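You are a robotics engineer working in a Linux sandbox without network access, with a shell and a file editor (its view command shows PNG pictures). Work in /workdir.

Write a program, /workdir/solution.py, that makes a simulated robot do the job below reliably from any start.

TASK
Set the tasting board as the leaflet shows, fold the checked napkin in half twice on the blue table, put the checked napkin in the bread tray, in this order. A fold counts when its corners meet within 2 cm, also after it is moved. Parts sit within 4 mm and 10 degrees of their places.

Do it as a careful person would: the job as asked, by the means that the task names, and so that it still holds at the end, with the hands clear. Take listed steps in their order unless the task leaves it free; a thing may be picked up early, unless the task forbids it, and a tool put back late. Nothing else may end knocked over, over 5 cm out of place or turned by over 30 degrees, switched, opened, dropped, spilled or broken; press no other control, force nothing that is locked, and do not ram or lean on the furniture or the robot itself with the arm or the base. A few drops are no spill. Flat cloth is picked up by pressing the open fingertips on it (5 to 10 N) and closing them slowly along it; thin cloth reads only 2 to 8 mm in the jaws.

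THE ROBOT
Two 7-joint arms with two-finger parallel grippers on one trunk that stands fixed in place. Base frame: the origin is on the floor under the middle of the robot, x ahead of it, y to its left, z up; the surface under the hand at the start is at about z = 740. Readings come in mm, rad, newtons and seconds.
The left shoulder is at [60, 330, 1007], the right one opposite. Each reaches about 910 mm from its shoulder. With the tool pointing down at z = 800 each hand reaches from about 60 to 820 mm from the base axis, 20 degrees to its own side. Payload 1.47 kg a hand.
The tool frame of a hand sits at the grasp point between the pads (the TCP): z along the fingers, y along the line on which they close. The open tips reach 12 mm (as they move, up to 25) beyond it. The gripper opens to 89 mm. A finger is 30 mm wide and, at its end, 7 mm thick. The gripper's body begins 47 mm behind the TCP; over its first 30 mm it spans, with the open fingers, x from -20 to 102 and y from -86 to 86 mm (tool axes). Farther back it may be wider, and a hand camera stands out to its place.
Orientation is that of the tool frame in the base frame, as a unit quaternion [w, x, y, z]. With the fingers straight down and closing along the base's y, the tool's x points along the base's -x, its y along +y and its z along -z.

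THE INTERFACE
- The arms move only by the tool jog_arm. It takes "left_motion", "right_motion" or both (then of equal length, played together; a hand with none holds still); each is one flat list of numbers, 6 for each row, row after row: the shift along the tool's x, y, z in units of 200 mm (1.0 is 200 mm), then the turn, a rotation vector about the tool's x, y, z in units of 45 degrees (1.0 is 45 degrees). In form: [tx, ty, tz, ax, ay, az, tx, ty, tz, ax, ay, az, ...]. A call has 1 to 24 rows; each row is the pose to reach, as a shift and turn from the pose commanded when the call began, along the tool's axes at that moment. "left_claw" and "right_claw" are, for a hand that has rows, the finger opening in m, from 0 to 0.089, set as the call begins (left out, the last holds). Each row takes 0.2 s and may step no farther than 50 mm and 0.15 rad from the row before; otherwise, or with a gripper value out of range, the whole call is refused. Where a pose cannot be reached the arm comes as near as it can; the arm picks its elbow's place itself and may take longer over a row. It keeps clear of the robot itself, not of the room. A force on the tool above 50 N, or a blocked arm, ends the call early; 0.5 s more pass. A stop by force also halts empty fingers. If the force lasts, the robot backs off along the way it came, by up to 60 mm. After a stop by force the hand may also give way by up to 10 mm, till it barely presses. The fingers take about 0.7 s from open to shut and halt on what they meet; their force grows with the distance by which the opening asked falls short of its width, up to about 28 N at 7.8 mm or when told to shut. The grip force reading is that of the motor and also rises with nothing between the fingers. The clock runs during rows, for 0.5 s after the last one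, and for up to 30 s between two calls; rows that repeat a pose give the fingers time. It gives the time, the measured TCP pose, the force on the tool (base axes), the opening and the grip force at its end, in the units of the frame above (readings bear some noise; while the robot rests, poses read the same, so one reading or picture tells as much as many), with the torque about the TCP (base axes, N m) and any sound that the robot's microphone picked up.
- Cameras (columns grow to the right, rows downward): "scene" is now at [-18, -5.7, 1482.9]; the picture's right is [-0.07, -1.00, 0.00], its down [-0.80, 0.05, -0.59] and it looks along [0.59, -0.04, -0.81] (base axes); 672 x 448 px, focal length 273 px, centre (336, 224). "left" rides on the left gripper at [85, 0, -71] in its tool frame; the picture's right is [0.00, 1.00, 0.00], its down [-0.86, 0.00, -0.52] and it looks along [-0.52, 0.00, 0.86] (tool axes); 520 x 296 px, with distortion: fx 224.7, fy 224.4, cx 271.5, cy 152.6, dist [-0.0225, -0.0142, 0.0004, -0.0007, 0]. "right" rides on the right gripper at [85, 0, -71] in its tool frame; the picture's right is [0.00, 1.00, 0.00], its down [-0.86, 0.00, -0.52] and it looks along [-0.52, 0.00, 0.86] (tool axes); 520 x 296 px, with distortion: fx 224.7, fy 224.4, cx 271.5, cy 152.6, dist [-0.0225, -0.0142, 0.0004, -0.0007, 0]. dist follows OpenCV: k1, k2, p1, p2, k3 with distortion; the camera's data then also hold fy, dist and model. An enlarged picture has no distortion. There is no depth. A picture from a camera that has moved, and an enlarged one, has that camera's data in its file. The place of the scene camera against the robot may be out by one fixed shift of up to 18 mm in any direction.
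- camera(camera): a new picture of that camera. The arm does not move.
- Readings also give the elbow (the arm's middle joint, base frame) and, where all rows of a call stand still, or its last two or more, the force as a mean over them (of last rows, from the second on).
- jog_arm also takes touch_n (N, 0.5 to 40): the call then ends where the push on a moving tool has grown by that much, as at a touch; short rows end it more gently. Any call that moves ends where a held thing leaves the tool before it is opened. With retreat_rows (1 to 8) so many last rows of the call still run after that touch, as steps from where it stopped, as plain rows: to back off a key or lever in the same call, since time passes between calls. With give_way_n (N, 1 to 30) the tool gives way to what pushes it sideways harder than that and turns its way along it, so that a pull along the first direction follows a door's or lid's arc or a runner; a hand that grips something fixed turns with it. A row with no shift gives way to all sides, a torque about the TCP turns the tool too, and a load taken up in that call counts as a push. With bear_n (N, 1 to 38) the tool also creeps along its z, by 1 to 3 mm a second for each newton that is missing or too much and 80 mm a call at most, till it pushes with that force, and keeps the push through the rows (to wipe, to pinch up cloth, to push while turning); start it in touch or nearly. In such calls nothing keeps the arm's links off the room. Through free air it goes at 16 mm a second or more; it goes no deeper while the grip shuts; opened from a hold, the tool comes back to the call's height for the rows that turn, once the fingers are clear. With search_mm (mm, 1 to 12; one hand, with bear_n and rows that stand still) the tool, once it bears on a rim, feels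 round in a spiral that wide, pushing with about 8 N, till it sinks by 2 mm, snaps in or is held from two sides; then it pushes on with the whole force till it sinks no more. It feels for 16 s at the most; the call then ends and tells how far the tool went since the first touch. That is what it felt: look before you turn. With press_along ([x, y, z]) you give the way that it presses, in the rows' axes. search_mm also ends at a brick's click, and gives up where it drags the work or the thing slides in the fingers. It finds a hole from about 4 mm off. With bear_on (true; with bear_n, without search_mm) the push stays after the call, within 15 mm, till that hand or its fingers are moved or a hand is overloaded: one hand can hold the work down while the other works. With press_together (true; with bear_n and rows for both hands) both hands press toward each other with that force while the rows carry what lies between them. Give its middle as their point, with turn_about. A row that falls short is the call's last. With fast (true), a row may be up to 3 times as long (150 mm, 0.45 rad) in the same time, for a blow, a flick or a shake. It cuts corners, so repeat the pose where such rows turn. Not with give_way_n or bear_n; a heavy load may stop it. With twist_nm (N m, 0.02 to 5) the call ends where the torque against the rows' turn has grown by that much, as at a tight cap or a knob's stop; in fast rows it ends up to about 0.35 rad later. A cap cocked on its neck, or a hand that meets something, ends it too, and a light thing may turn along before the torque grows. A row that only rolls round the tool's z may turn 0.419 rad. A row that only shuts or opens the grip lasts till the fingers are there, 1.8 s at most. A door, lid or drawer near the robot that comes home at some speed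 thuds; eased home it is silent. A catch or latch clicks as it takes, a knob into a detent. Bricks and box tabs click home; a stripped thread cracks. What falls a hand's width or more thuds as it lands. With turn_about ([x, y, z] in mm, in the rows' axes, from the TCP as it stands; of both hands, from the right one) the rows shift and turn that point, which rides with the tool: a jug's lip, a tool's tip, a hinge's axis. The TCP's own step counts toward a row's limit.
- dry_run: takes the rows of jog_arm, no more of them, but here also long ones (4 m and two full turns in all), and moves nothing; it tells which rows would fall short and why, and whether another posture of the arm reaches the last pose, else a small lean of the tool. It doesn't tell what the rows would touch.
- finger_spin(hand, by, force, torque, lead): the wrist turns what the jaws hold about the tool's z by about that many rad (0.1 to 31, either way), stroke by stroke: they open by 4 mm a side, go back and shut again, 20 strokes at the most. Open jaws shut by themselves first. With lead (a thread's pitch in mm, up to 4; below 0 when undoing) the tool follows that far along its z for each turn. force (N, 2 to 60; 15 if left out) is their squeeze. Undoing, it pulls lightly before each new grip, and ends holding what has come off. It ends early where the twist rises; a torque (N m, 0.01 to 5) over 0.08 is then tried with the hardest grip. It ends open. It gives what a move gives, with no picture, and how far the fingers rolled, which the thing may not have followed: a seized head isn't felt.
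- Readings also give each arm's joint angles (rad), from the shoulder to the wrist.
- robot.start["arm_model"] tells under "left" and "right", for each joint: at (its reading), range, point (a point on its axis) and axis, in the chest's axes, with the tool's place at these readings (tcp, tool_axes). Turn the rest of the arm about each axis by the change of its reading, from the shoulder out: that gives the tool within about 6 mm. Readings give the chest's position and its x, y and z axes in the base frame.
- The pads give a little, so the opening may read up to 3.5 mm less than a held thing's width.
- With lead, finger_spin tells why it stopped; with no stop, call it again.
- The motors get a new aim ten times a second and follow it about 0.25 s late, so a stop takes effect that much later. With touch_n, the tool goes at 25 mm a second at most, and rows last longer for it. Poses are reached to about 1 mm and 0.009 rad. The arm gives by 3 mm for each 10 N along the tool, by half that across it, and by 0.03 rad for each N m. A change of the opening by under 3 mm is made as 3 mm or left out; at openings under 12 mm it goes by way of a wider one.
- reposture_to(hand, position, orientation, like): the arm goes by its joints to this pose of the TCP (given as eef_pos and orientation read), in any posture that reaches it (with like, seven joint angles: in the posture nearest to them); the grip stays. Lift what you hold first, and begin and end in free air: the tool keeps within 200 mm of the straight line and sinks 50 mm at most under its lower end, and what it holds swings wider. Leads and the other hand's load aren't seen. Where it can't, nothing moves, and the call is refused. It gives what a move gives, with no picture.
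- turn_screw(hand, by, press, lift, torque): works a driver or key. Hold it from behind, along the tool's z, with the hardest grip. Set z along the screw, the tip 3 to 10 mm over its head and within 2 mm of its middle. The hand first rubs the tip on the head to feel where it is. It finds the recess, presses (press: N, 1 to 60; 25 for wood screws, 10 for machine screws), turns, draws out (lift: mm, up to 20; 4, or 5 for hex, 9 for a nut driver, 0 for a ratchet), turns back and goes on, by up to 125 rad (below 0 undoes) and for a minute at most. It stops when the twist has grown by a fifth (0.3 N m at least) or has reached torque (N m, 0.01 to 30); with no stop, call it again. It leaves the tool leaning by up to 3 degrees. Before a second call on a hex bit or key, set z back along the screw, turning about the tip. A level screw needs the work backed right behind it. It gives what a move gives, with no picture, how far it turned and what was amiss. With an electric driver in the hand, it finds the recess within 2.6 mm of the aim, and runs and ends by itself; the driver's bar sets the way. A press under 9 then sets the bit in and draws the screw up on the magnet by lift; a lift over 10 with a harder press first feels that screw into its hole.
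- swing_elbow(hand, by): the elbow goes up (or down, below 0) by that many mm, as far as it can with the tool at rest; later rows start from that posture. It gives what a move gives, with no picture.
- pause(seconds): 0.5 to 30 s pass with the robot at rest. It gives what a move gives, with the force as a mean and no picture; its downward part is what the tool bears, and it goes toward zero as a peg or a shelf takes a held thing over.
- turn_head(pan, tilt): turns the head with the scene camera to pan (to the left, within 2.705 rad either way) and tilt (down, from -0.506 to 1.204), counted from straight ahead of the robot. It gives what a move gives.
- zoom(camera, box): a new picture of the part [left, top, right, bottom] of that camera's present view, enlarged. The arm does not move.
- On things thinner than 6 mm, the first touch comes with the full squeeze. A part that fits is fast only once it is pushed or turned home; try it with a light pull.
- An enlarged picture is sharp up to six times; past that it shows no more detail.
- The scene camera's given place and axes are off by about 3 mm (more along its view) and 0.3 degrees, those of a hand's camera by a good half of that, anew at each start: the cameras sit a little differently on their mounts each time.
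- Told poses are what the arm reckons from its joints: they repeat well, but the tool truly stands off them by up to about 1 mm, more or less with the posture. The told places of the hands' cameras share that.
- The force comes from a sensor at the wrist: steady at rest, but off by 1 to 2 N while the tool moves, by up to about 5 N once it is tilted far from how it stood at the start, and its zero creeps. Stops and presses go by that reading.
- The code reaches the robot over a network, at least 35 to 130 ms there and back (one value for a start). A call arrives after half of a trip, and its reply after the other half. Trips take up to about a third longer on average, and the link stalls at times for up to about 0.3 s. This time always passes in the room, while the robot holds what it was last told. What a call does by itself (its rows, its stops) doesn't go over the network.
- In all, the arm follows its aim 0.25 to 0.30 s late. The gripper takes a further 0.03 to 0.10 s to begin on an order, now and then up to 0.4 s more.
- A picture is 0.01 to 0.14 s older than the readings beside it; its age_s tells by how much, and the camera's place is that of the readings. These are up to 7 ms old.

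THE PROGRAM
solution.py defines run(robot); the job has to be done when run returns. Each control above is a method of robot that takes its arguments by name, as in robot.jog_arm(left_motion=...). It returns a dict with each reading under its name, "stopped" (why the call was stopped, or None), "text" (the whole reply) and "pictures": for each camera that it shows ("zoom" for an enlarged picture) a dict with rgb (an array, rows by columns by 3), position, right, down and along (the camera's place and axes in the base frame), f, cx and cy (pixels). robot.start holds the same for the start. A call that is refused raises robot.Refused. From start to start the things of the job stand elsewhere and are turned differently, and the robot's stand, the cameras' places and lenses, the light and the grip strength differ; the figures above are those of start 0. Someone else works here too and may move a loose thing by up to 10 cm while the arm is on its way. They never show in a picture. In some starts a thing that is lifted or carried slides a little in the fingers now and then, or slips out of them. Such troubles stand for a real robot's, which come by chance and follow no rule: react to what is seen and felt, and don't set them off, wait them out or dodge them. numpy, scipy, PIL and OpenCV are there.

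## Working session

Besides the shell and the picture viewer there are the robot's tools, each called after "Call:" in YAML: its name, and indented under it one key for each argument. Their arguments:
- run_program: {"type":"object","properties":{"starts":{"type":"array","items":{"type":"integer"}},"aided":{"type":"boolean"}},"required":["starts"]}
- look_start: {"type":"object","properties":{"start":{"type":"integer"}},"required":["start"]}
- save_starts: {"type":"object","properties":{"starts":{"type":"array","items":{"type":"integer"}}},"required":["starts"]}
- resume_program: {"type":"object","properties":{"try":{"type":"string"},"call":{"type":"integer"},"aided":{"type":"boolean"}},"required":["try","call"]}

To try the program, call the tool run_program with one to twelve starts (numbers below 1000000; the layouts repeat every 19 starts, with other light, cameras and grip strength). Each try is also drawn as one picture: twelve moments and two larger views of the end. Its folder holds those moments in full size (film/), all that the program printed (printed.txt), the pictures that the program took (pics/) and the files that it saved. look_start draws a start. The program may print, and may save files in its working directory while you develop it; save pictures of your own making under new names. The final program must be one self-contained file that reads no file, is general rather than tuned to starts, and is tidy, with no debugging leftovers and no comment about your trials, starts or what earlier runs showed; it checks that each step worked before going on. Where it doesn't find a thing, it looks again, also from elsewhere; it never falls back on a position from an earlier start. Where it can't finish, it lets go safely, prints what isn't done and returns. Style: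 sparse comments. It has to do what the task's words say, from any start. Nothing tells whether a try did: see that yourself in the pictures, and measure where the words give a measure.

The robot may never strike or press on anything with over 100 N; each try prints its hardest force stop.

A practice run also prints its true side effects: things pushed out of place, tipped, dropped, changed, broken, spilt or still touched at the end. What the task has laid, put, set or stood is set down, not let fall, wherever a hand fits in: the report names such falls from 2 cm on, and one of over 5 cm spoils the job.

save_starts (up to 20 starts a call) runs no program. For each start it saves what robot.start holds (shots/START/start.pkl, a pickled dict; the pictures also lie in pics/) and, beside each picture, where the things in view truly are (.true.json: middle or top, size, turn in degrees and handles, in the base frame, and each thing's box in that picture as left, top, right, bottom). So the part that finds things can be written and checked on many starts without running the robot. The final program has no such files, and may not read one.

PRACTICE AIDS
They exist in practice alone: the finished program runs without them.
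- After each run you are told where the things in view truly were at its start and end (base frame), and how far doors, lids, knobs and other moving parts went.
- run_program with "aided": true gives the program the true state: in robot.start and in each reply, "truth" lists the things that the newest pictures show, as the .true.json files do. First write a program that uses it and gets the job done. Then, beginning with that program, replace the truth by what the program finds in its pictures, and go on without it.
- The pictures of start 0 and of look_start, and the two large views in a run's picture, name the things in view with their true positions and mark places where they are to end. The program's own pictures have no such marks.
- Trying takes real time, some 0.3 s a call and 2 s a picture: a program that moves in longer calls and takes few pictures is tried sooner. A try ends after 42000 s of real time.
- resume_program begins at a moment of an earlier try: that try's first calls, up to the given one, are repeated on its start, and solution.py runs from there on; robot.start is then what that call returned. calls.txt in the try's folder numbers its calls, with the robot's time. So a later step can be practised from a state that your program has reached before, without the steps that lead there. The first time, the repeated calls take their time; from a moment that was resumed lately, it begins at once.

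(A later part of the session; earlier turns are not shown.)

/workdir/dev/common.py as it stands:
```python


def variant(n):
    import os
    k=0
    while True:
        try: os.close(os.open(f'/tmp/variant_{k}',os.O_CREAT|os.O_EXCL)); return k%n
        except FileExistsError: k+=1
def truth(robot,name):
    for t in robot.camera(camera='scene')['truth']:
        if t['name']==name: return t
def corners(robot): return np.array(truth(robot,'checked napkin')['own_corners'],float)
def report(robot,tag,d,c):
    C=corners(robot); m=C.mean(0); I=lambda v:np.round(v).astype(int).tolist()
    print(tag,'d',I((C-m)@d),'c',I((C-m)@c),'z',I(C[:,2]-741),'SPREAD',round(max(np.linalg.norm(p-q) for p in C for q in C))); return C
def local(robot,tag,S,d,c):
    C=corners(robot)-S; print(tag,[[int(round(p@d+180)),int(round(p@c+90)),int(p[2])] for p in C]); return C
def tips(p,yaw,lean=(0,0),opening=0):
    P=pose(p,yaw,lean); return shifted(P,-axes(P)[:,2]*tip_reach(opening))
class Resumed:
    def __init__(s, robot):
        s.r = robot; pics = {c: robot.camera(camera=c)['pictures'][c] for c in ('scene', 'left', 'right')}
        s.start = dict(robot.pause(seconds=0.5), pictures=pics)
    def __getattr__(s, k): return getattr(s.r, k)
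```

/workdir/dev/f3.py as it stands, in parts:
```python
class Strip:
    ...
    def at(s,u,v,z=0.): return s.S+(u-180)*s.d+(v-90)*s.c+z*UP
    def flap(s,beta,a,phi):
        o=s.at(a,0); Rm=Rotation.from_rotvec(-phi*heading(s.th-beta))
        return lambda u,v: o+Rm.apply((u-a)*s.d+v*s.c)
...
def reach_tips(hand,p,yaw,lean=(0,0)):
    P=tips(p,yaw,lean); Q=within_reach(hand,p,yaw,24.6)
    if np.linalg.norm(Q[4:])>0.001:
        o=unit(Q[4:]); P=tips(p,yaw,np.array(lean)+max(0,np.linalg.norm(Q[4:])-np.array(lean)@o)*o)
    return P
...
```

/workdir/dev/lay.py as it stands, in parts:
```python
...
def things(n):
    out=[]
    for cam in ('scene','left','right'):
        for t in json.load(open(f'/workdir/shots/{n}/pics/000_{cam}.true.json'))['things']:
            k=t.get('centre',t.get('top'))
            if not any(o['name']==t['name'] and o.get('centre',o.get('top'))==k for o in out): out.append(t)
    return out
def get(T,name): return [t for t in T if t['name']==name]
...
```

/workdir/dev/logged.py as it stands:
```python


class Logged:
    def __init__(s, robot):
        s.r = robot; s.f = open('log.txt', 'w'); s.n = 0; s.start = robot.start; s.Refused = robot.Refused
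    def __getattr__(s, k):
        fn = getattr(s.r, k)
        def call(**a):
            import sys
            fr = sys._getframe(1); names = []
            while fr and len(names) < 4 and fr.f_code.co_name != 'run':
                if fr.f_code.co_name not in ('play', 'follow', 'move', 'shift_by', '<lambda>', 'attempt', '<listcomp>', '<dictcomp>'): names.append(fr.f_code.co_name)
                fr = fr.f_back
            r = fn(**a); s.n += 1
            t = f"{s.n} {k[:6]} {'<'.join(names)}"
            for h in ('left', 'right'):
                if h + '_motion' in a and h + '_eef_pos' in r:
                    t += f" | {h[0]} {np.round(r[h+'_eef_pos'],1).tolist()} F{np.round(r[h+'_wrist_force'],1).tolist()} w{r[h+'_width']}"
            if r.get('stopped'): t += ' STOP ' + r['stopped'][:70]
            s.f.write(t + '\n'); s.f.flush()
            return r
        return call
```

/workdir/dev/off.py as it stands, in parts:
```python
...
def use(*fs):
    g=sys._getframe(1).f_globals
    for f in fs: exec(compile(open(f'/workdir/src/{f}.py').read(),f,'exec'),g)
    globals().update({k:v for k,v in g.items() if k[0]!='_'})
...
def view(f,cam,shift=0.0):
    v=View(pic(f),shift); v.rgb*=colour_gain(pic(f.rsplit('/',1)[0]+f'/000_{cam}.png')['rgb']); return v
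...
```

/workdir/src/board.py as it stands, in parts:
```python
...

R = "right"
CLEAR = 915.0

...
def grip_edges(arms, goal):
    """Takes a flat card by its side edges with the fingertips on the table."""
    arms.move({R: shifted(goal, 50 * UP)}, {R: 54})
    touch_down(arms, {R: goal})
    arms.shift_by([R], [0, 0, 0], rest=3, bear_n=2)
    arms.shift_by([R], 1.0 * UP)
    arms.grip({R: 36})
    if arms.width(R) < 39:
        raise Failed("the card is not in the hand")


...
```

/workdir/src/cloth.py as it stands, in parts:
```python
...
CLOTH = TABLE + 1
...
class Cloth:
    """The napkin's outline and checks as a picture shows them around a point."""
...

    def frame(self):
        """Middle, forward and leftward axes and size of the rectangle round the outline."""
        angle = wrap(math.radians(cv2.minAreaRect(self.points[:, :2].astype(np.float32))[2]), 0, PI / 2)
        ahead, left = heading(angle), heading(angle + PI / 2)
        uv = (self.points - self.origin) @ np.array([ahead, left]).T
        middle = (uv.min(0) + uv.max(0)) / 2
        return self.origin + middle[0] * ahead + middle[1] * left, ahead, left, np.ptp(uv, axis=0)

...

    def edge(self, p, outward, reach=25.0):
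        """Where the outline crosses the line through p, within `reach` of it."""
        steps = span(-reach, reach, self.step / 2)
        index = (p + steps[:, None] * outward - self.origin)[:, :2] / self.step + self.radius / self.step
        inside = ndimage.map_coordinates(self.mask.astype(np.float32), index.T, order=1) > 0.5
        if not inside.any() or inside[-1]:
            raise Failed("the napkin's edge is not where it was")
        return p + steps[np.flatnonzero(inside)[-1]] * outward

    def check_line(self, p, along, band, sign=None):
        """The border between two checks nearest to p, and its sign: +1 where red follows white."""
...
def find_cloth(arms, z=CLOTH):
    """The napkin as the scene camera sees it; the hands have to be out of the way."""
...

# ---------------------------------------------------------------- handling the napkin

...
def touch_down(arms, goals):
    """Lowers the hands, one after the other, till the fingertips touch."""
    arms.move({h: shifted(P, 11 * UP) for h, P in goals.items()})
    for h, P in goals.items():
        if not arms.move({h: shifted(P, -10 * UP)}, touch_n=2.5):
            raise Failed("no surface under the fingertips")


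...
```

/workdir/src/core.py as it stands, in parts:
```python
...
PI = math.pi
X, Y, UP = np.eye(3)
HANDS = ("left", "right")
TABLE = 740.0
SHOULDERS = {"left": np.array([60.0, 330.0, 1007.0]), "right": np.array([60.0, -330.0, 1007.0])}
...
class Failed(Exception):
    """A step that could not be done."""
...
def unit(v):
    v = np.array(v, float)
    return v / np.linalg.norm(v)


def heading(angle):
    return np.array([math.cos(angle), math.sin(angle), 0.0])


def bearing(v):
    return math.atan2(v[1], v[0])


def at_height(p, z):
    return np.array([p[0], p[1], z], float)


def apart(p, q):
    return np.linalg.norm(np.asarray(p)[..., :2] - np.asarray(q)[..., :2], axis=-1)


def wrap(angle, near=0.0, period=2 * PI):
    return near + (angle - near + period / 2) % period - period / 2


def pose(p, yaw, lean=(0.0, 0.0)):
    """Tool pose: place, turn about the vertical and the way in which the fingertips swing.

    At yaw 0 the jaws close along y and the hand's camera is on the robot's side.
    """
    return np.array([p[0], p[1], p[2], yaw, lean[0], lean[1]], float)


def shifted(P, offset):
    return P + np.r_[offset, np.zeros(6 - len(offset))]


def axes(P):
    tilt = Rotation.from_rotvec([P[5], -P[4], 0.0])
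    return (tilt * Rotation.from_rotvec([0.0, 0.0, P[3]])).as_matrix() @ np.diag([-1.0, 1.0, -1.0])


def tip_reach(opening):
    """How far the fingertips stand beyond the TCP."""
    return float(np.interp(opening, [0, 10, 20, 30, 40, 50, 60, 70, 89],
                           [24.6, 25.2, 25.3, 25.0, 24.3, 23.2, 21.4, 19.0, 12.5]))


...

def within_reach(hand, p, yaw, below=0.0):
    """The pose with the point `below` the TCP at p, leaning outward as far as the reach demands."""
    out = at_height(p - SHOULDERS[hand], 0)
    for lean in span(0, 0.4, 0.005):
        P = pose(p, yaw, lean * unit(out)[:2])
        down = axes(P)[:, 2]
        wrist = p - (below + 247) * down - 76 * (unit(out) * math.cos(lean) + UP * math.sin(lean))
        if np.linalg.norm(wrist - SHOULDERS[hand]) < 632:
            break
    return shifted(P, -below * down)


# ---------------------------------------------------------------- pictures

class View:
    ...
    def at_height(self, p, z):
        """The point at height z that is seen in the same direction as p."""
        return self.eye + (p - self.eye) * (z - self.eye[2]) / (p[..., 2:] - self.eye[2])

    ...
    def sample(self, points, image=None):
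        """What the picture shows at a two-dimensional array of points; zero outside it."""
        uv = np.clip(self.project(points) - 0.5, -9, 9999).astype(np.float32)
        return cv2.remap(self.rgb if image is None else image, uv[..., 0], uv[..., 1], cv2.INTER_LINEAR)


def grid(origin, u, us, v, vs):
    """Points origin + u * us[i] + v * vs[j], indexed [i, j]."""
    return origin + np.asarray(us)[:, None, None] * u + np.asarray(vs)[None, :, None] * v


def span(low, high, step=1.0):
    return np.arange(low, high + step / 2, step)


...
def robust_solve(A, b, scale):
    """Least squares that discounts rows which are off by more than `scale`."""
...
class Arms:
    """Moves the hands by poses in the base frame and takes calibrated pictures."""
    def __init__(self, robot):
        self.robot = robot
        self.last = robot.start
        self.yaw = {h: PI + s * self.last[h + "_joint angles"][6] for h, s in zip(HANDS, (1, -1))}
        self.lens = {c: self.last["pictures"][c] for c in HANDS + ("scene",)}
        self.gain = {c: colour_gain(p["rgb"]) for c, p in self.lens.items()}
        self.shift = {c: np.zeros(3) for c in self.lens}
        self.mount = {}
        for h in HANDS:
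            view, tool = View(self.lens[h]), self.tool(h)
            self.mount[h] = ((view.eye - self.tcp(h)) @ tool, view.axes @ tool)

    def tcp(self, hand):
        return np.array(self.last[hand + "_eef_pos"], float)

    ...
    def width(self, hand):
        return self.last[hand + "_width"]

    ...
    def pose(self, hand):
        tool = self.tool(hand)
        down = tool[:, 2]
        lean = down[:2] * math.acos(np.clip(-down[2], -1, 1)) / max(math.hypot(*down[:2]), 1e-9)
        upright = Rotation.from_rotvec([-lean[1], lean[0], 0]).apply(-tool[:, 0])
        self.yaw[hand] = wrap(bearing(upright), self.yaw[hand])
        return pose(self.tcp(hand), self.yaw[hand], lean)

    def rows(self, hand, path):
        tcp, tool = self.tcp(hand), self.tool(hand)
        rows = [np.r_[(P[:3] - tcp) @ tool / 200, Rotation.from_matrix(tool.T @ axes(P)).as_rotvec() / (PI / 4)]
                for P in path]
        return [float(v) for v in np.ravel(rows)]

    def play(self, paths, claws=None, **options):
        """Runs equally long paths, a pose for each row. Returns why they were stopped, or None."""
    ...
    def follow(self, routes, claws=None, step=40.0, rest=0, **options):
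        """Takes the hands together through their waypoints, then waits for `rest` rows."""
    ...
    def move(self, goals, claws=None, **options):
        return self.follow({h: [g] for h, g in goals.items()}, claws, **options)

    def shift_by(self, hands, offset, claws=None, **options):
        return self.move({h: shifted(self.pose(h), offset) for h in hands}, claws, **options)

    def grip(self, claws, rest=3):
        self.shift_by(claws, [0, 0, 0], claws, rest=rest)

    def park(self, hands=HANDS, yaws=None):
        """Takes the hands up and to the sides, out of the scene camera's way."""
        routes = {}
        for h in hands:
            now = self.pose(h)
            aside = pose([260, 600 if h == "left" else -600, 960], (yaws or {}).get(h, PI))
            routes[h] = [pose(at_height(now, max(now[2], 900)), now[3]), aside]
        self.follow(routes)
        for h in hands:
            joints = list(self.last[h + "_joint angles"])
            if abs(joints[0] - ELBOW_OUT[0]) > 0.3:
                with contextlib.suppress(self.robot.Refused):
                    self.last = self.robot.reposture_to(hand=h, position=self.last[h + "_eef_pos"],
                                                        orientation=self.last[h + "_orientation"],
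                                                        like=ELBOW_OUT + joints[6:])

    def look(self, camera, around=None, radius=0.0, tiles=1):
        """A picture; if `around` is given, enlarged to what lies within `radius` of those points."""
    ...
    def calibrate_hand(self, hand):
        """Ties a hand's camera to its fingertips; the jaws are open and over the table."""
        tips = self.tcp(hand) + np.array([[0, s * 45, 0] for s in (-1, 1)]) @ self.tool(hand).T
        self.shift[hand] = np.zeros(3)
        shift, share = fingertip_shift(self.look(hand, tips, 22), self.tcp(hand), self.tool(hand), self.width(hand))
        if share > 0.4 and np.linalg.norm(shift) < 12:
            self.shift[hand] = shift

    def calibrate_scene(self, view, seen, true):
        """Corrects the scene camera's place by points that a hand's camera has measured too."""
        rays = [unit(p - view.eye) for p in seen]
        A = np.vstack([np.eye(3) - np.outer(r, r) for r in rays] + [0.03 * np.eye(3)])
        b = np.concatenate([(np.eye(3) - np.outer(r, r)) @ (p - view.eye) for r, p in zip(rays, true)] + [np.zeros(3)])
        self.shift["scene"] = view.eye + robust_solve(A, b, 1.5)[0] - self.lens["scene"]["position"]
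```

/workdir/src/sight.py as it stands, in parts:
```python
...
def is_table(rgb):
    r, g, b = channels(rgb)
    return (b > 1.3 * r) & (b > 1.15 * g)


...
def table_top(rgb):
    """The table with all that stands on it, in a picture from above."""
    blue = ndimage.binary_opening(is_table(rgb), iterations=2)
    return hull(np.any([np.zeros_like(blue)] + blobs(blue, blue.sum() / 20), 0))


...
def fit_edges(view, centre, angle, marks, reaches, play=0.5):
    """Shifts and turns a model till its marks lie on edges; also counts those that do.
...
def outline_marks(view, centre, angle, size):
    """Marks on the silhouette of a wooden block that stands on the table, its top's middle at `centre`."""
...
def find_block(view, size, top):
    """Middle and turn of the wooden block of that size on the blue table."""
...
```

```bash
cd /workdir && cat > dev/e14.py <<'EOF'
def run(robot):
    arms=Arms(robot); arms.park(yaws={'left':PI,'right':1.25*PI})
    def dry(h,path):
        t=robot.dry_run(**{h+'_motion':arms.rows(h,path)})['text']
        return '.' if 'every row is in reach' in t else t[:200]
    msgs={}
    def code(t):
        if t=='.': return t
        import re
        k=re.sub(r'\d+','#',t)[:110]; msgs.setdefault(k,t); return str(list(msgs).index(k))
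    for x in (450,470,490,510,550):
        row=[]
        for y in (-110,-50,10,70,120):
            st=Strip([x,y,741],PI/4); h=X
            P=tips(st.flap(PI/4,10,PI/2)(31,52)-4*Y,PI,h[:2]); back=shifted(P,-55*axes(P)[:,2])
            a=dry('left',[pose(at_height(back,900)+[40,190,0],PI),shifted(back,[0,40,50]),back,P])
            b=dry('right',[pose(st.at(18,-67,222),1.25*PI),pose(st.at(18,158,35),1.25*PI),reach_tips('right',st.at(200,151,125),math.radians(110),-.3*st.c[:2]),reach_tips('right',st.at(280,151,95),math.radians(85),-.15*st.c[:2]),reach_tips('right',st.at(352,151,14),math.radians(70))])
            c=dry('left',[pose(st.at(190,90,200),1.3*PI),pose(st.at(190,90,150),math.radians(320)),pose(st.at(190,90,25),math.radians(320))])
            row.append(code(a)+code(b)+code(c))
        print(x,row)
    for i,t in enumerate(msgs.values()): print(i,t)
    print(robot.start['arm_model']['left']['range'])
EOF
./mk.sh src/core.py src/cloth.py dev/logged.py dev/common.py dev/f3.py dev/f4.py dev/e14.py
```

```text
(no output)
```

Call:
run_program:
  starts: [2]
  aided: true

```text
start 2: the program ran to its end; ended at 16 s after 78 calls; force stops 0; side effects: none; picture: runs/074_start2/film.png
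truly, at the start (base frame, mm): beer tasting board middle [658.0, -468.0, 751.0], turned -83.0 degrees; tasting glass middle [503.0, -350.0, 784.0], turned -160.0 degrees; wheat beer card middle [370.0, -458.0, 770.0], turned -90.0 degrees; tasting glass middle [437.0, -478.0, 784.0], turned 7.0 degrees; pale beer card middle [370.0, -326.0, 770.0], turned -90.0 degrees; tasting glass middle [297.0, -544.0, 784.0], turned 68.0 degrees; amber beer card middle [370.0, -524.0, 770.0], turned -90.0 degrees; tasting glass middle [490.0, -584.0, 784.0], turned -143.0 degrees; hoppy beer card middle [370.0, -392.0, 770.0], turned -90.0 degrees; checked napkin middle [557.0, -44.0, 740.0], its own corners [[376.0, 147.0, 741.0], [369.0, -215.0, 741.0], [729.0, -229.0, 741.0], [735.0, 134.0, 742.0]], 100% lying open; blue table top [645.0, -80.0, 740.0], turned -90.0 degrees; bread tray top [636.0, 301.0, 745.0], turned -116.0 degrees
truly, at the end (base frame, mm): beer tasting board middle [658.0, -468.0, 751.0], turned -83.0 degrees; tasting glass middle [503.0, -350.0, 784.0], turned -160.0 degrees; wheat beer card middle [370.0, -458.0, 770.0], turned -90.0 degrees; tasting glass middle [437.0, -478.0, 784.0], turned 7.0 degrees; pale beer card middle [370.0, -326.0, 770.0], turned -90.0 degrees; tasting glass middle [297.0, -544.0, 784.0], turned 68.0 degrees; amber beer card middle [370.0, -524.0, 770.0], turned -90.0 degrees; tasting glass middle [490.0, -584.0, 784.0], turned -143.0 degrees; hoppy beer card middle [370.0, -392.0, 770.0], turned -90.0 degrees; checked napkin middle [557.0, -44.0, 740.0], its own corners [[376.0, 147.0, 741.0], [369.0, -215.0, 741.0], [729.0, -229.0, 741.0], [735.0, 134.0, 742.0]], 100% lying open; blue table top [645.0, -80.0, 740.0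], turned -90.0 degrees; bread tray top [636.0, 301.0, 745.0], turned -116.0 degrees; domed lid middle [530.0, 785.0, 748.0], turned -90.0 degrees; strawberry tiramisu cup middle [530.0, 875.0, 770.0], turned -50.0 degrees
450 ['...', '...', '...', '...', '...']
470 ['...', '...', '...', '...', '...']
490 ['...', '...', '...', '...', '...']
510 ['...', '...', '...', '...', '...']
550 ['...', '...', '...', '...', '.0.']
0 right hand would fall short: row 5 (row 5: the arm is stretched; short by 39.0 mm and 0.105 rad; no clear posture reaches the last pose from here)
[[-3.05433, 3.05433], [-2.02458, 2.05949], [-3.05433, 3.05433], [-0.05236, 3.15905], [-3.05433, 3.05433], [-1.65806, 3.10669], [-3.05433, 3.05433]]
```

```bash
cd /workdir && cp -r src /tmp/src_ctx7 && mkdir -p dev/old && cp src/cloth.py dev/old/cloth_middle_lift.py && python3 - <<'EOF'
c=open('src/cloth.py').read()
see=c[:c.index('# ---------------------------------------------------------------- handling the napkin')].rstrip()+'\n'
see=see.replace('''    def frame(self):
        """Middle, forward and leftward axes and size of the rectangle round the outline."""
        angle = wrap(math.radians(cv2.minAreaRect(self.points[:, :2].astype(np.float32))[2]), 0, PI / 2)''','''    def frame(self, turn=0.0):
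        """Middle, forward and leftward axes and size of the rectangle round the outline."""
        angle = wrap(math.radians(cv2.minAreaRect(self.points[:, :2].astype(np.float32))[2]), turn, PI / 2)''')
open('src/cloth.py','w').write(see)
k=open('src/core.py').read()
old=k[k.index('def within_reach('):k.index('# ---------------------------------------------------------------- pictures')]
new='''def within_reach(hand, p, yaw, below=0.0, lean=np.zeros(3)):
    """The pose with the point `below` the TCP at p, leaning farther outward as the reach demands."""
    out = unit(at_height(p - SHOULDERS[hand], 0))
    for more in span(0, 0.4, 0.005):
        P, outward = pose(p, yaw, lean + more * out), lean @ out + more
        down = axes(P)[:, 2]
        wrist = p - (below + 247) * down - 76 * (out * math.cos(outward) + UP * math.sin(outward))
        if np.linalg.norm(wrist - SHOULDERS[hand]) < 632:
            break
    return shifted(P, -below * down)


def fingertips_at(p, yaw, opening, lean=(0.0, 0.0)):
    """The pose that puts the lowest edge of the fingertips at p."""
    P = pose(p, yaw, lean)
    tool = axes(P)
    corner = -13 * np.sign(tool[2, 0]) if abs(tool[2, 0]) > 0.03 else 0.0
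    return shifted(P, -tool @ [corner, 0, tip_reach(opening)])


'''
k=k.replace(old,new)
k=k.replace('''    def park(self, hands''','''    def touch_down(self, goals):
        """Lowers the hands, one after the other, till the fingertips touch."""
        self.move({h: shifted(P, 11 * UP) for h, P in goals.items()})
        for h, P in goals.items():
            if not self.move({h: shifted(P, -10 * UP)}, touch_n=2.5):
                raise Failed("no surface under the fingertips")

    def park(self, hands''')
old=k[k.index('    def calibrate_scene('):]
k=k.replace(old,'''    def calibrate_scene(self, view, seen, true):
        """Corrects the scene camera's place by all the points that a hand's camera has measured too."""
        self.sightings += [(np.eye(3) - np.outer(*[unit(s - view.eye)] * 2), t) for s, t in zip(seen, true)]
        A = np.vstack([across for across, _ in self.sightings] + [0.03 * np.eye(3)])
        b = np.concatenate([across @ (p - view.eye) for across, p in self.sightings] + [np.zeros(3)])
        self.shift["scene"] = view.eye + robust_solve(A, b, 1.5)[0] - self.lens["scene"]["position"]
''')
k=k.replace("        self.mount = {}\n","        self.mount, self.sightings = {}, []\n")
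k=k.replace('HANDS = ("left", "right")','HANDS = L, R = "left", "right"')
open('src/core.py','w').write(k)
b=open('src/board.py').read()
b=b.replace('R = "right"\n','').replace('touch_down(arms, {R: goal})','arms.touch_down({R: goal})')
open('src/board.py','w').write(b)
EOF
cat > src/napkin.py <<'EOF'


# ---------------------------------------------------------------- folding the napkin

ALONG, ACROSS = heading(PI / 4), heading(-PI / 4)
SHUT = tip_reach(0)


def on_strip(middle, u, v, z=0.0):
    """A point of the once-folded napkin: u counts from its near end, v from its open edge to the crease."""
    return middle + (u - 180) * ALONG + (v - 90) * ACROSS + z * UP


def place_for_strip(view):
    """The middle of a free stretch of table on which both arms reach the once-folded napkin."""
    points = grid(CLOTH * UP, X, span(100, 1000, 4), Y, span(-600, 600, 4))
    rgb = view.sample(points)
    table = table_top(rgb)
    napkin = ndimage.binary_dilation(Cloth(view, [520, 0, CLOTH], 600, 2.0).covers(points), iterations=2)
    free = ndimage.binary_closing(is_table(rgb) | napkin, iterations=2) | ~ndimage.binary_erosion(table, iterations=6)
    middles = grid(CLOTH * UP, X, span(440, 620, 5), Y, span(-160, 160, 5)).reshape(-1, 3)

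    def room(mask, vs):
        inside = 4 * (ndimage.distance_transform_edt(mask) - ndimage.distance_transform_edt(~mask))
        covered = middles[:, None] + grid(on_strip(np.zeros(3), 0, 0), ALONG, span(0, 375, 15), ACROSS, vs).reshape(-1, 3)
        index = np.moveaxis((covered - points[0, 0])[..., :2] / 4, -1, 0)
        return ndimage.map_coordinates(inside, index, order=1, mode="nearest").min(1)

    cramped = np.maximum(25 - room(table, [-5, 185]), 0) + np.maximum(25 - room(free, span(-45, 195, 15)), 0)
    stretch = np.maximum(apart(on_strip(middles, 352, 151), SHOULDERS[R]) - 700, 0)
    return middles[np.argmin(3 * cramped + stretch + apart(middles, [480, -40]) / 10)]


def pinch(arms, goals, opening, stride, drift=np.zeros(3)):
    """Presses the open fingertips on the cloth and closes them along it. Returns the poses at the pinch.

    With `drift` the hand moves along, so that the finger on that side stays put.
    """
    def pressing(gap):
        now = {}
        for h, P in goals.items():
            down = axes(P)[:, 2]
            now[h] = shifted(P, drift * (opening - max(gap, 6)) / 2 + down * (arms.tcp(h)[2] - P[2]) / down[2])
        return now

    arms.touch_down(goals)
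    arms.move(pressing(opening), rest=3, bear_n=7)
    for gap in [*np.linspace(opening, 14, math.ceil((opening - 14) / stride) + 1)[1:], 0]:
        arms.play({h: [P] for h, P in pressing(gap).items()}, {h: gap for h in goals}, bear_n=7)
    arms.grip({h: 0 for h in goals}, rest=0)
    base = pressing(0)
    arms.move({h: shifted(P, 12 * UP) for h, P in base.items()})
    return base


def check_hold(arms, hands):
    if not all(1.0 < arms.width(h) < 13 for h in hands):
        raise Failed("the napkin is not in the fingers")


def let_go(arms, hands):
    arms.grip({h: 24 for h in hands}, rest=2)
    arms.shift_by(hands, 100 * UP)


def middle_line(arms, napkin):
    """Poses for pinching the open napkin at both ends of its middle line, measured by the hands' cameras."""
    middle, ahead, left, size = napkin.frame()
    outward, inward_yaw = {L: left, R: -left}, {L: PI / 2, R: 1.5 * PI}
    arms.move({h: pose(at_height(middle + o * (size[1] / 2 - 10), 890), inward_yaw[h] + bearing(ahead))
               for h, o in outward.items()}, {L: 89, R: 89}, rest=2)
    seen, corners, spots, sign = [], [], {}, None
    for h, o in outward.items():
        arms.calibrate_hand(h)
        side = Cloth(arms.look(h), middle + o * size[1] / 2, 250)
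        seen += [napkin.corner(o + ahead), napkin.corner(o - ahead)]
        corners += [side.corner(o + ahead), side.corner(o - ahead)]
        spots[h], sign = side.check_line(side.edge(np.mean(corners[-2:], 0), o) - 20.5 * o, ahead, 10, sign)
    if apart(seen, corners).max() > 22:
        raise Failed("the napkin is not where it was")
    turn = bearing(spots[L] - spots[R]) - PI / 2
    goals = {h: fingertips_at(p, inward_yaw[h] + turn, 40) for h, p in spots.items()}
    arms.move({h: shifted(P, 45 * UP) for h, P in goals.items()}, {L: 40, R: 40}, rest=1)
    for h, o in outward.items():
        close, edge = Cloth(arms.look(h), spots[h], 70, 0.5), spots[h] + 20.5 * o
        if max(apart(close.edge(edge, o, 10), edge), apart(close.check_line(spots[h], ahead, 10, sign)[0], spots[h])) > 4:
            raise Failed("the napkin is not where it was")
    arms.calibrate_scene(napkin.view, seen, corners)
    return goals


def first_fold(arms):
    """Lifts the napkin by its middle line, turns it and lays it down doubled.

    Returns the middle of that strip; the right hand keeps hold of the crease.
    """
    arms.park(yaws={L: PI / 2, R: 1.5 * PI})
    napkin = find_cloth(arms)
    if not all(335 < s < 400 for s in napkin.frame()[3]):
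        raise Failed("the napkin does not lie open")
    strip = place_for_strip(arms.look("scene"))
    base = pinch(arms, middle_line(arms, napkin), 40, 40)
    check_hold(arms, HANDS)
    centre, turn = (base[L][:3] + base[R][:3]) / 2, bearing(ACROSS) - (base[L][3] - PI / 2)
    way = [(centre + t * (on_strip(strip, 180, -67) - centre), t, 197) for t in np.linspace(0, 1, 6)]
    way += [(on_strip(strip, 180, v), 1, z) for v, z in ((-42, 168), (9, 122), (60, 71), (103, 34), (137, 14), (158, 10))]
    routes = {h: [within_reach(h, at_height(p + Rotation.from_rotvec(t * turn * UP).apply(P[:3] - centre), P[2] - SHUT + z),
                               P[3] + t * turn, SHUT) for p, t, z in way] for h, P in base.items()}
    arms.follow(routes, step=20)
    check_hold(arms, HANDS)
    let_go(arms, [L])
    return strip


def take_open_corner(arms, strip):
    """Stands the strip's near end on edge with the right hand, so that the left can grip both layers by their faces."""
    def raised(u, v, share):
        hinge = on_strip(strip, 10, 0)
        return hinge + Rotation.from_rotvec(-share * PI / 2 * X).apply(on_strip(strip, u, v) - hinge)

    arms.follow({R: [within_reach(R, raised(20, 158, t) + 10 * (1 - t) * UP, (1.25 - t / 4) * PI, SHUT, -0.6 * t * X)
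                     for t in (0.25, 0.5, 0.75, 1)]}, step=15, rest=2)
    goal = within_reach(L, raised(31, 52, 1) - 4 * Y, PI, SHUT, X)
    before = shifted(goal, -55 * axes(goal)[:, 2])
    arms.follow({L: [pose(at_height(before + 0, 900) + [40, 190, 0], PI), shifted(before, [0, 40, 50]), before]}, {L: 85})
    arms.move({L: goal}, step=15, rest=1)
    for opening in (60, 40, 20, 0, 0):
        arms.grip({L: opening}, rest=0)
    check_hold(arms, HANDS)


def second_fold(arms, strip):
    """Carries the strip's near end over onto its far end, by the crease and by the open corner."""
    take_open_corner(arms, strip)
    crease = [(130, 146, 120, 135, 0.5), (200, 151, 125, 110, 0.3), (280, 151, 95, 85, 0.15),
              (337, 151, 45, 73, 0), (352, 151, 14, 70, 0)]
    corner = [(110, 49, 100, 0.55, 0), (200, 49, 125, 0.5, 0), (280, 49, 95, 0.45, 0.15),
              (325, 49, 45, 0.45, 0.25), (340, 49, 18, 0.45, 0.25)]
    arms.follow({R: [within_reach(R, on_strip(strip, u, v, z), math.radians(yaw), SHUT, -lean * ACROSS)
                     for u, v, z, yaw, lean in crease],
                 L: [within_reach(L, on_strip(strip, u, v, z), 0.75 * PI, SHUT, lean * ACROSS - back * ALONG)
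                     for u, v, z, lean, back in corner]}, step=20)
    check_hold(arms, HANDS)
    arms.grip({L: 16, R: 24}, rest=1)
    out = -arms.tool(L)[:, 2]
    arms.follow({R: [shifted(arms.pose(R), p) for p in (25 * UP, 70 * UP - 20 * ALONG, 130 * UP - 120 * ALONG)],
                 L: [shifted(arms.pose(L), p) for p in (25 * out + 10 * ALONG, 70 * out + 20 * ALONG, 150 * out - 40 * ACROSS)]},
                step=15)


# ---------------------------------------------------------------- putting the napkin in the tray

TRAY_SIZE, TRAY_RIM = (255.0, 255.0), 770.0


def find_tray(view):
    """The tray's middle and the way across it that points most to the left."""
    centre, angle = find_block(view, TRAY_SIZE, TRAY_RIM)
    centre, angle, _ = fit_edges(view, centre, angle, outline_marks(view, centre, angle, TRAY_SIZE), (14, 6, 4), 2.0)
    return centre, heading(wrap(angle, PI / 2, PI / 2))


def take_spine(arms, inside=25):
    """Pinches the folded napkin in the middle of its second fold. Returns the pose and the way into the napkin."""
    middle, inward, left, size = find_cloth(arms, CLOTH + 8).frame(bearing(ALONG))
    spine = at_height(middle - inward * size[0] / 2, CLOTH + 6)
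    for height in (120, 60):
        arms.move({L: pose(spine + (SHUT + height) * UP, bearing(inward) + 1.5 * PI)}, {L: 32}, rest=1)
    close = Cloth(arms.look(L), spine, 110, 0.5)
    ends = [close.edge(spine + s * left, -inward) for s in (-10, 50)]
    inward = np.cross(unit(ends[1] - ends[0]), UP)
    spine = at_height(ends[0] + (ends[1] - ends[0]) / 6, CLOTH + 1)
    goal = fingertips_at(spine + (inside - 16) * inward, wrap(bearing(inward) + 1.5 * PI, 1.75 * PI), 32)
    base = pinch(arms, {L: goal}, 32, 12, inward)[L]
    check_hold(arms, [L])
    return base, inward


def tow(start, height, tray):
    """Poses that draw the napkin behind the hand, round in a curve and over the rim to the tray's middle."""
    centre, way = tray
    turn = start[3] - PI / 2
    middle, route = start[:3] - 100 * heading(turn), []
    for _ in range(300):
        rest = centre - 25 * way - middle
        ahead, aside = rest @ way, rest @ np.cross(UP, way)
        if ahead < 2:
            break
        turn += np.clip(bearing(way) + math.atan2(aside, max(35, 0.35 * ahead)) - turn, -0.078, 0.078)
        middle = middle + 5 * heading(turn)
        z = height + np.interp(ahead, [5, 50], [15, 45])
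        route.append(pose(at_height(middle + 100 * heading(turn), z), turn + PI / 2))
    return route[::-4][::-1]


def put_in_tray(arms):
    arms.park(yaws={L: 1.5 * PI, R: PI})
    tray = find_tray(arms.look("scene"))
    base, inward = take_spine(arms)
    arms.follow({L: [shifted(base, 28 * UP - 6 * inward)] + tow(base, base[2], tray)}, step=20)
    check_hold(arms, [L])
    let_go(arms, [L])
EOF
python3 - <<'EOF'
c=open('/workdir/src/cloth.py').read()
c=c.replace('''    def edge(self, p, outward, reach=25.0):
        """Where the outline crosses the line through p, within `reach` of it."""
        steps = span(-reach, reach, self.step / 2)
        index = (p + steps[:, None] * outward - self.origin)[:, :2] / self.step + self.radius / self.step
        inside = ndimage.map_coordinates(self.mask.astype(np.float32), index.T, order=1) > 0.5
''','''    def covers(self, points):
        index = ((points - self.origin)[..., :2] + self.radius) / self.step
        return ndimage.map_coordinates(self.mask.astype(np.float32), np.moveaxis(index, -1, 0), order=1) > 0.5

    def edge(self, p, outward, reach=25.0):
        """Where the outline crosses the line through p, within `reach` of it."""
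        steps = span(-reach, reach, self.step / 2)
        inside = self.covers(p + steps[:, None] * outward)
''')
open('/workdir/src/cloth.py','w').write(c)
EOF
cat > dev/t11.py <<'EOF'
from off import *
from lay import things,get
use('core','cloth','sight','board','napkin')
ims=[]
for n in range(19):
    v=view(f'/workdir/shots/{n}/pics/000_scene.png','scene'); T=things(n); t=get(T,'bread tray')[0]
    try: c,w=find_tray(v); e=(c[:2]-t['top'][:2]).round(),round(math.degrees(wrap(bearing(w)-math.radians(t['yaw']),0,PI/2)),1)
    except Failed: e=None
    print(n,e,place_for_strip(v)[:2])
EOF
cd dev && python3 t11.py
```

```text
0 (array([ 2., 13.]), -0.4) [490. -60.]
1 (array([ 2., 16.]), 0.0) [440.  85.]
2 (array([12.,  5.]), 0.0) [485. -55.]
3 (array([-10.,  -2.]), -0.7) [440.   0.]
4 (array([  5., -11.]), 0.1) [445.  30.]
5 (array([ 9., -1.]), -0.5) [490. -10.]
6 (array([-4., -3.]), -0.5) [455. -45.]
7 (array([-1., -2.]), -0.4) [485.  40.]
8 (array([12., 10.]), 0.1) [485. -35.]
9 (array([-10.,  -7.]), -0.3) [440.  55.]
10 (array([-7.,  7.]), 0.6) [485.  55.]
11 (array([ -7., -15.]), -0.8) [480. -75.]
12 (array([17., -7.]), -0.3) [455.  40.]
13 (array([ 3., -2.]), 0.4) [ 540. -155.]
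14 (array([-6., -2.]), -0.5) [485. 105.]
15 (array([ 6., -9.]), 0.5) [505.  25.]
16 (array([20., -3.]), -0.0) [500.  -5.]
17 (array([11.,  5.]), 0.4) [ 550. -140.]
18 (array([ -1., -11.]), -0.2) [485. -35.]
```

```bash
cd /workdir && cat > dev/m_cloth.py <<'EOF'


def loc(robot,tag,S):
    C=corners(robot)[[1,2,0,3]]-S; print(tag,[[int(round(p@ALONG+180)),int(round(p@ACROSS+90)),int(p[2])] for p in C],round(max(np.linalg.norm(p-q) for p in C for q in C)))
def rel(robot,tag,d):
    C=corners(robot)[[1,2,0,3]]; m=C.mean(0); c=np.cross(d,UP); I=lambda v:np.round(v).astype(int).tolist()
    print(tag,'u',I((C-m)@d),'v',I((C-m)@c),'SPREAD',round(max(np.linalg.norm(p-q) for p in C for q in C))); return m
_ch=check_hold
def check_hold(arms,hands):
    print([arms.width(h) for h in hands],end=' '); _ch(arms,hands)
def run(robot):
    robot=Logged(robot); arms=Arms(robot)
    try:
        strip=first_fold(arms); print(strip[:2]); loc(robot,'strip',strip)
        second_fold(arms,strip); loc(robot,'fold2',strip)
        put_in_tray(arms); arms.park([L])
        t=truth(robot,'bread tray'); way=heading(wrap(math.radians(t['yaw']),PI/2,PI/2))
        d=rel(robot,'tray',-way)-t['top']; print('corner in tray',round(d@way),round(d@np.cross(UP,way)))
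        arms.look('scene',t['top'],150)
    except (Failed,robot.Refused) as e: print('FAILED',e)
EOF
cat > mkc.sh <<'EOF'
#!/bin/bash
cd /workdir; ./mk.sh src/core.py src/cloth.py src/sight.py src/board.py src/napkin.py dev/logged.py dev/common.py ${1:-dev/m_cloth.py}
EOF
chmod +x mkc.sh; ./mkc.sh
```

```text
(no output)
```

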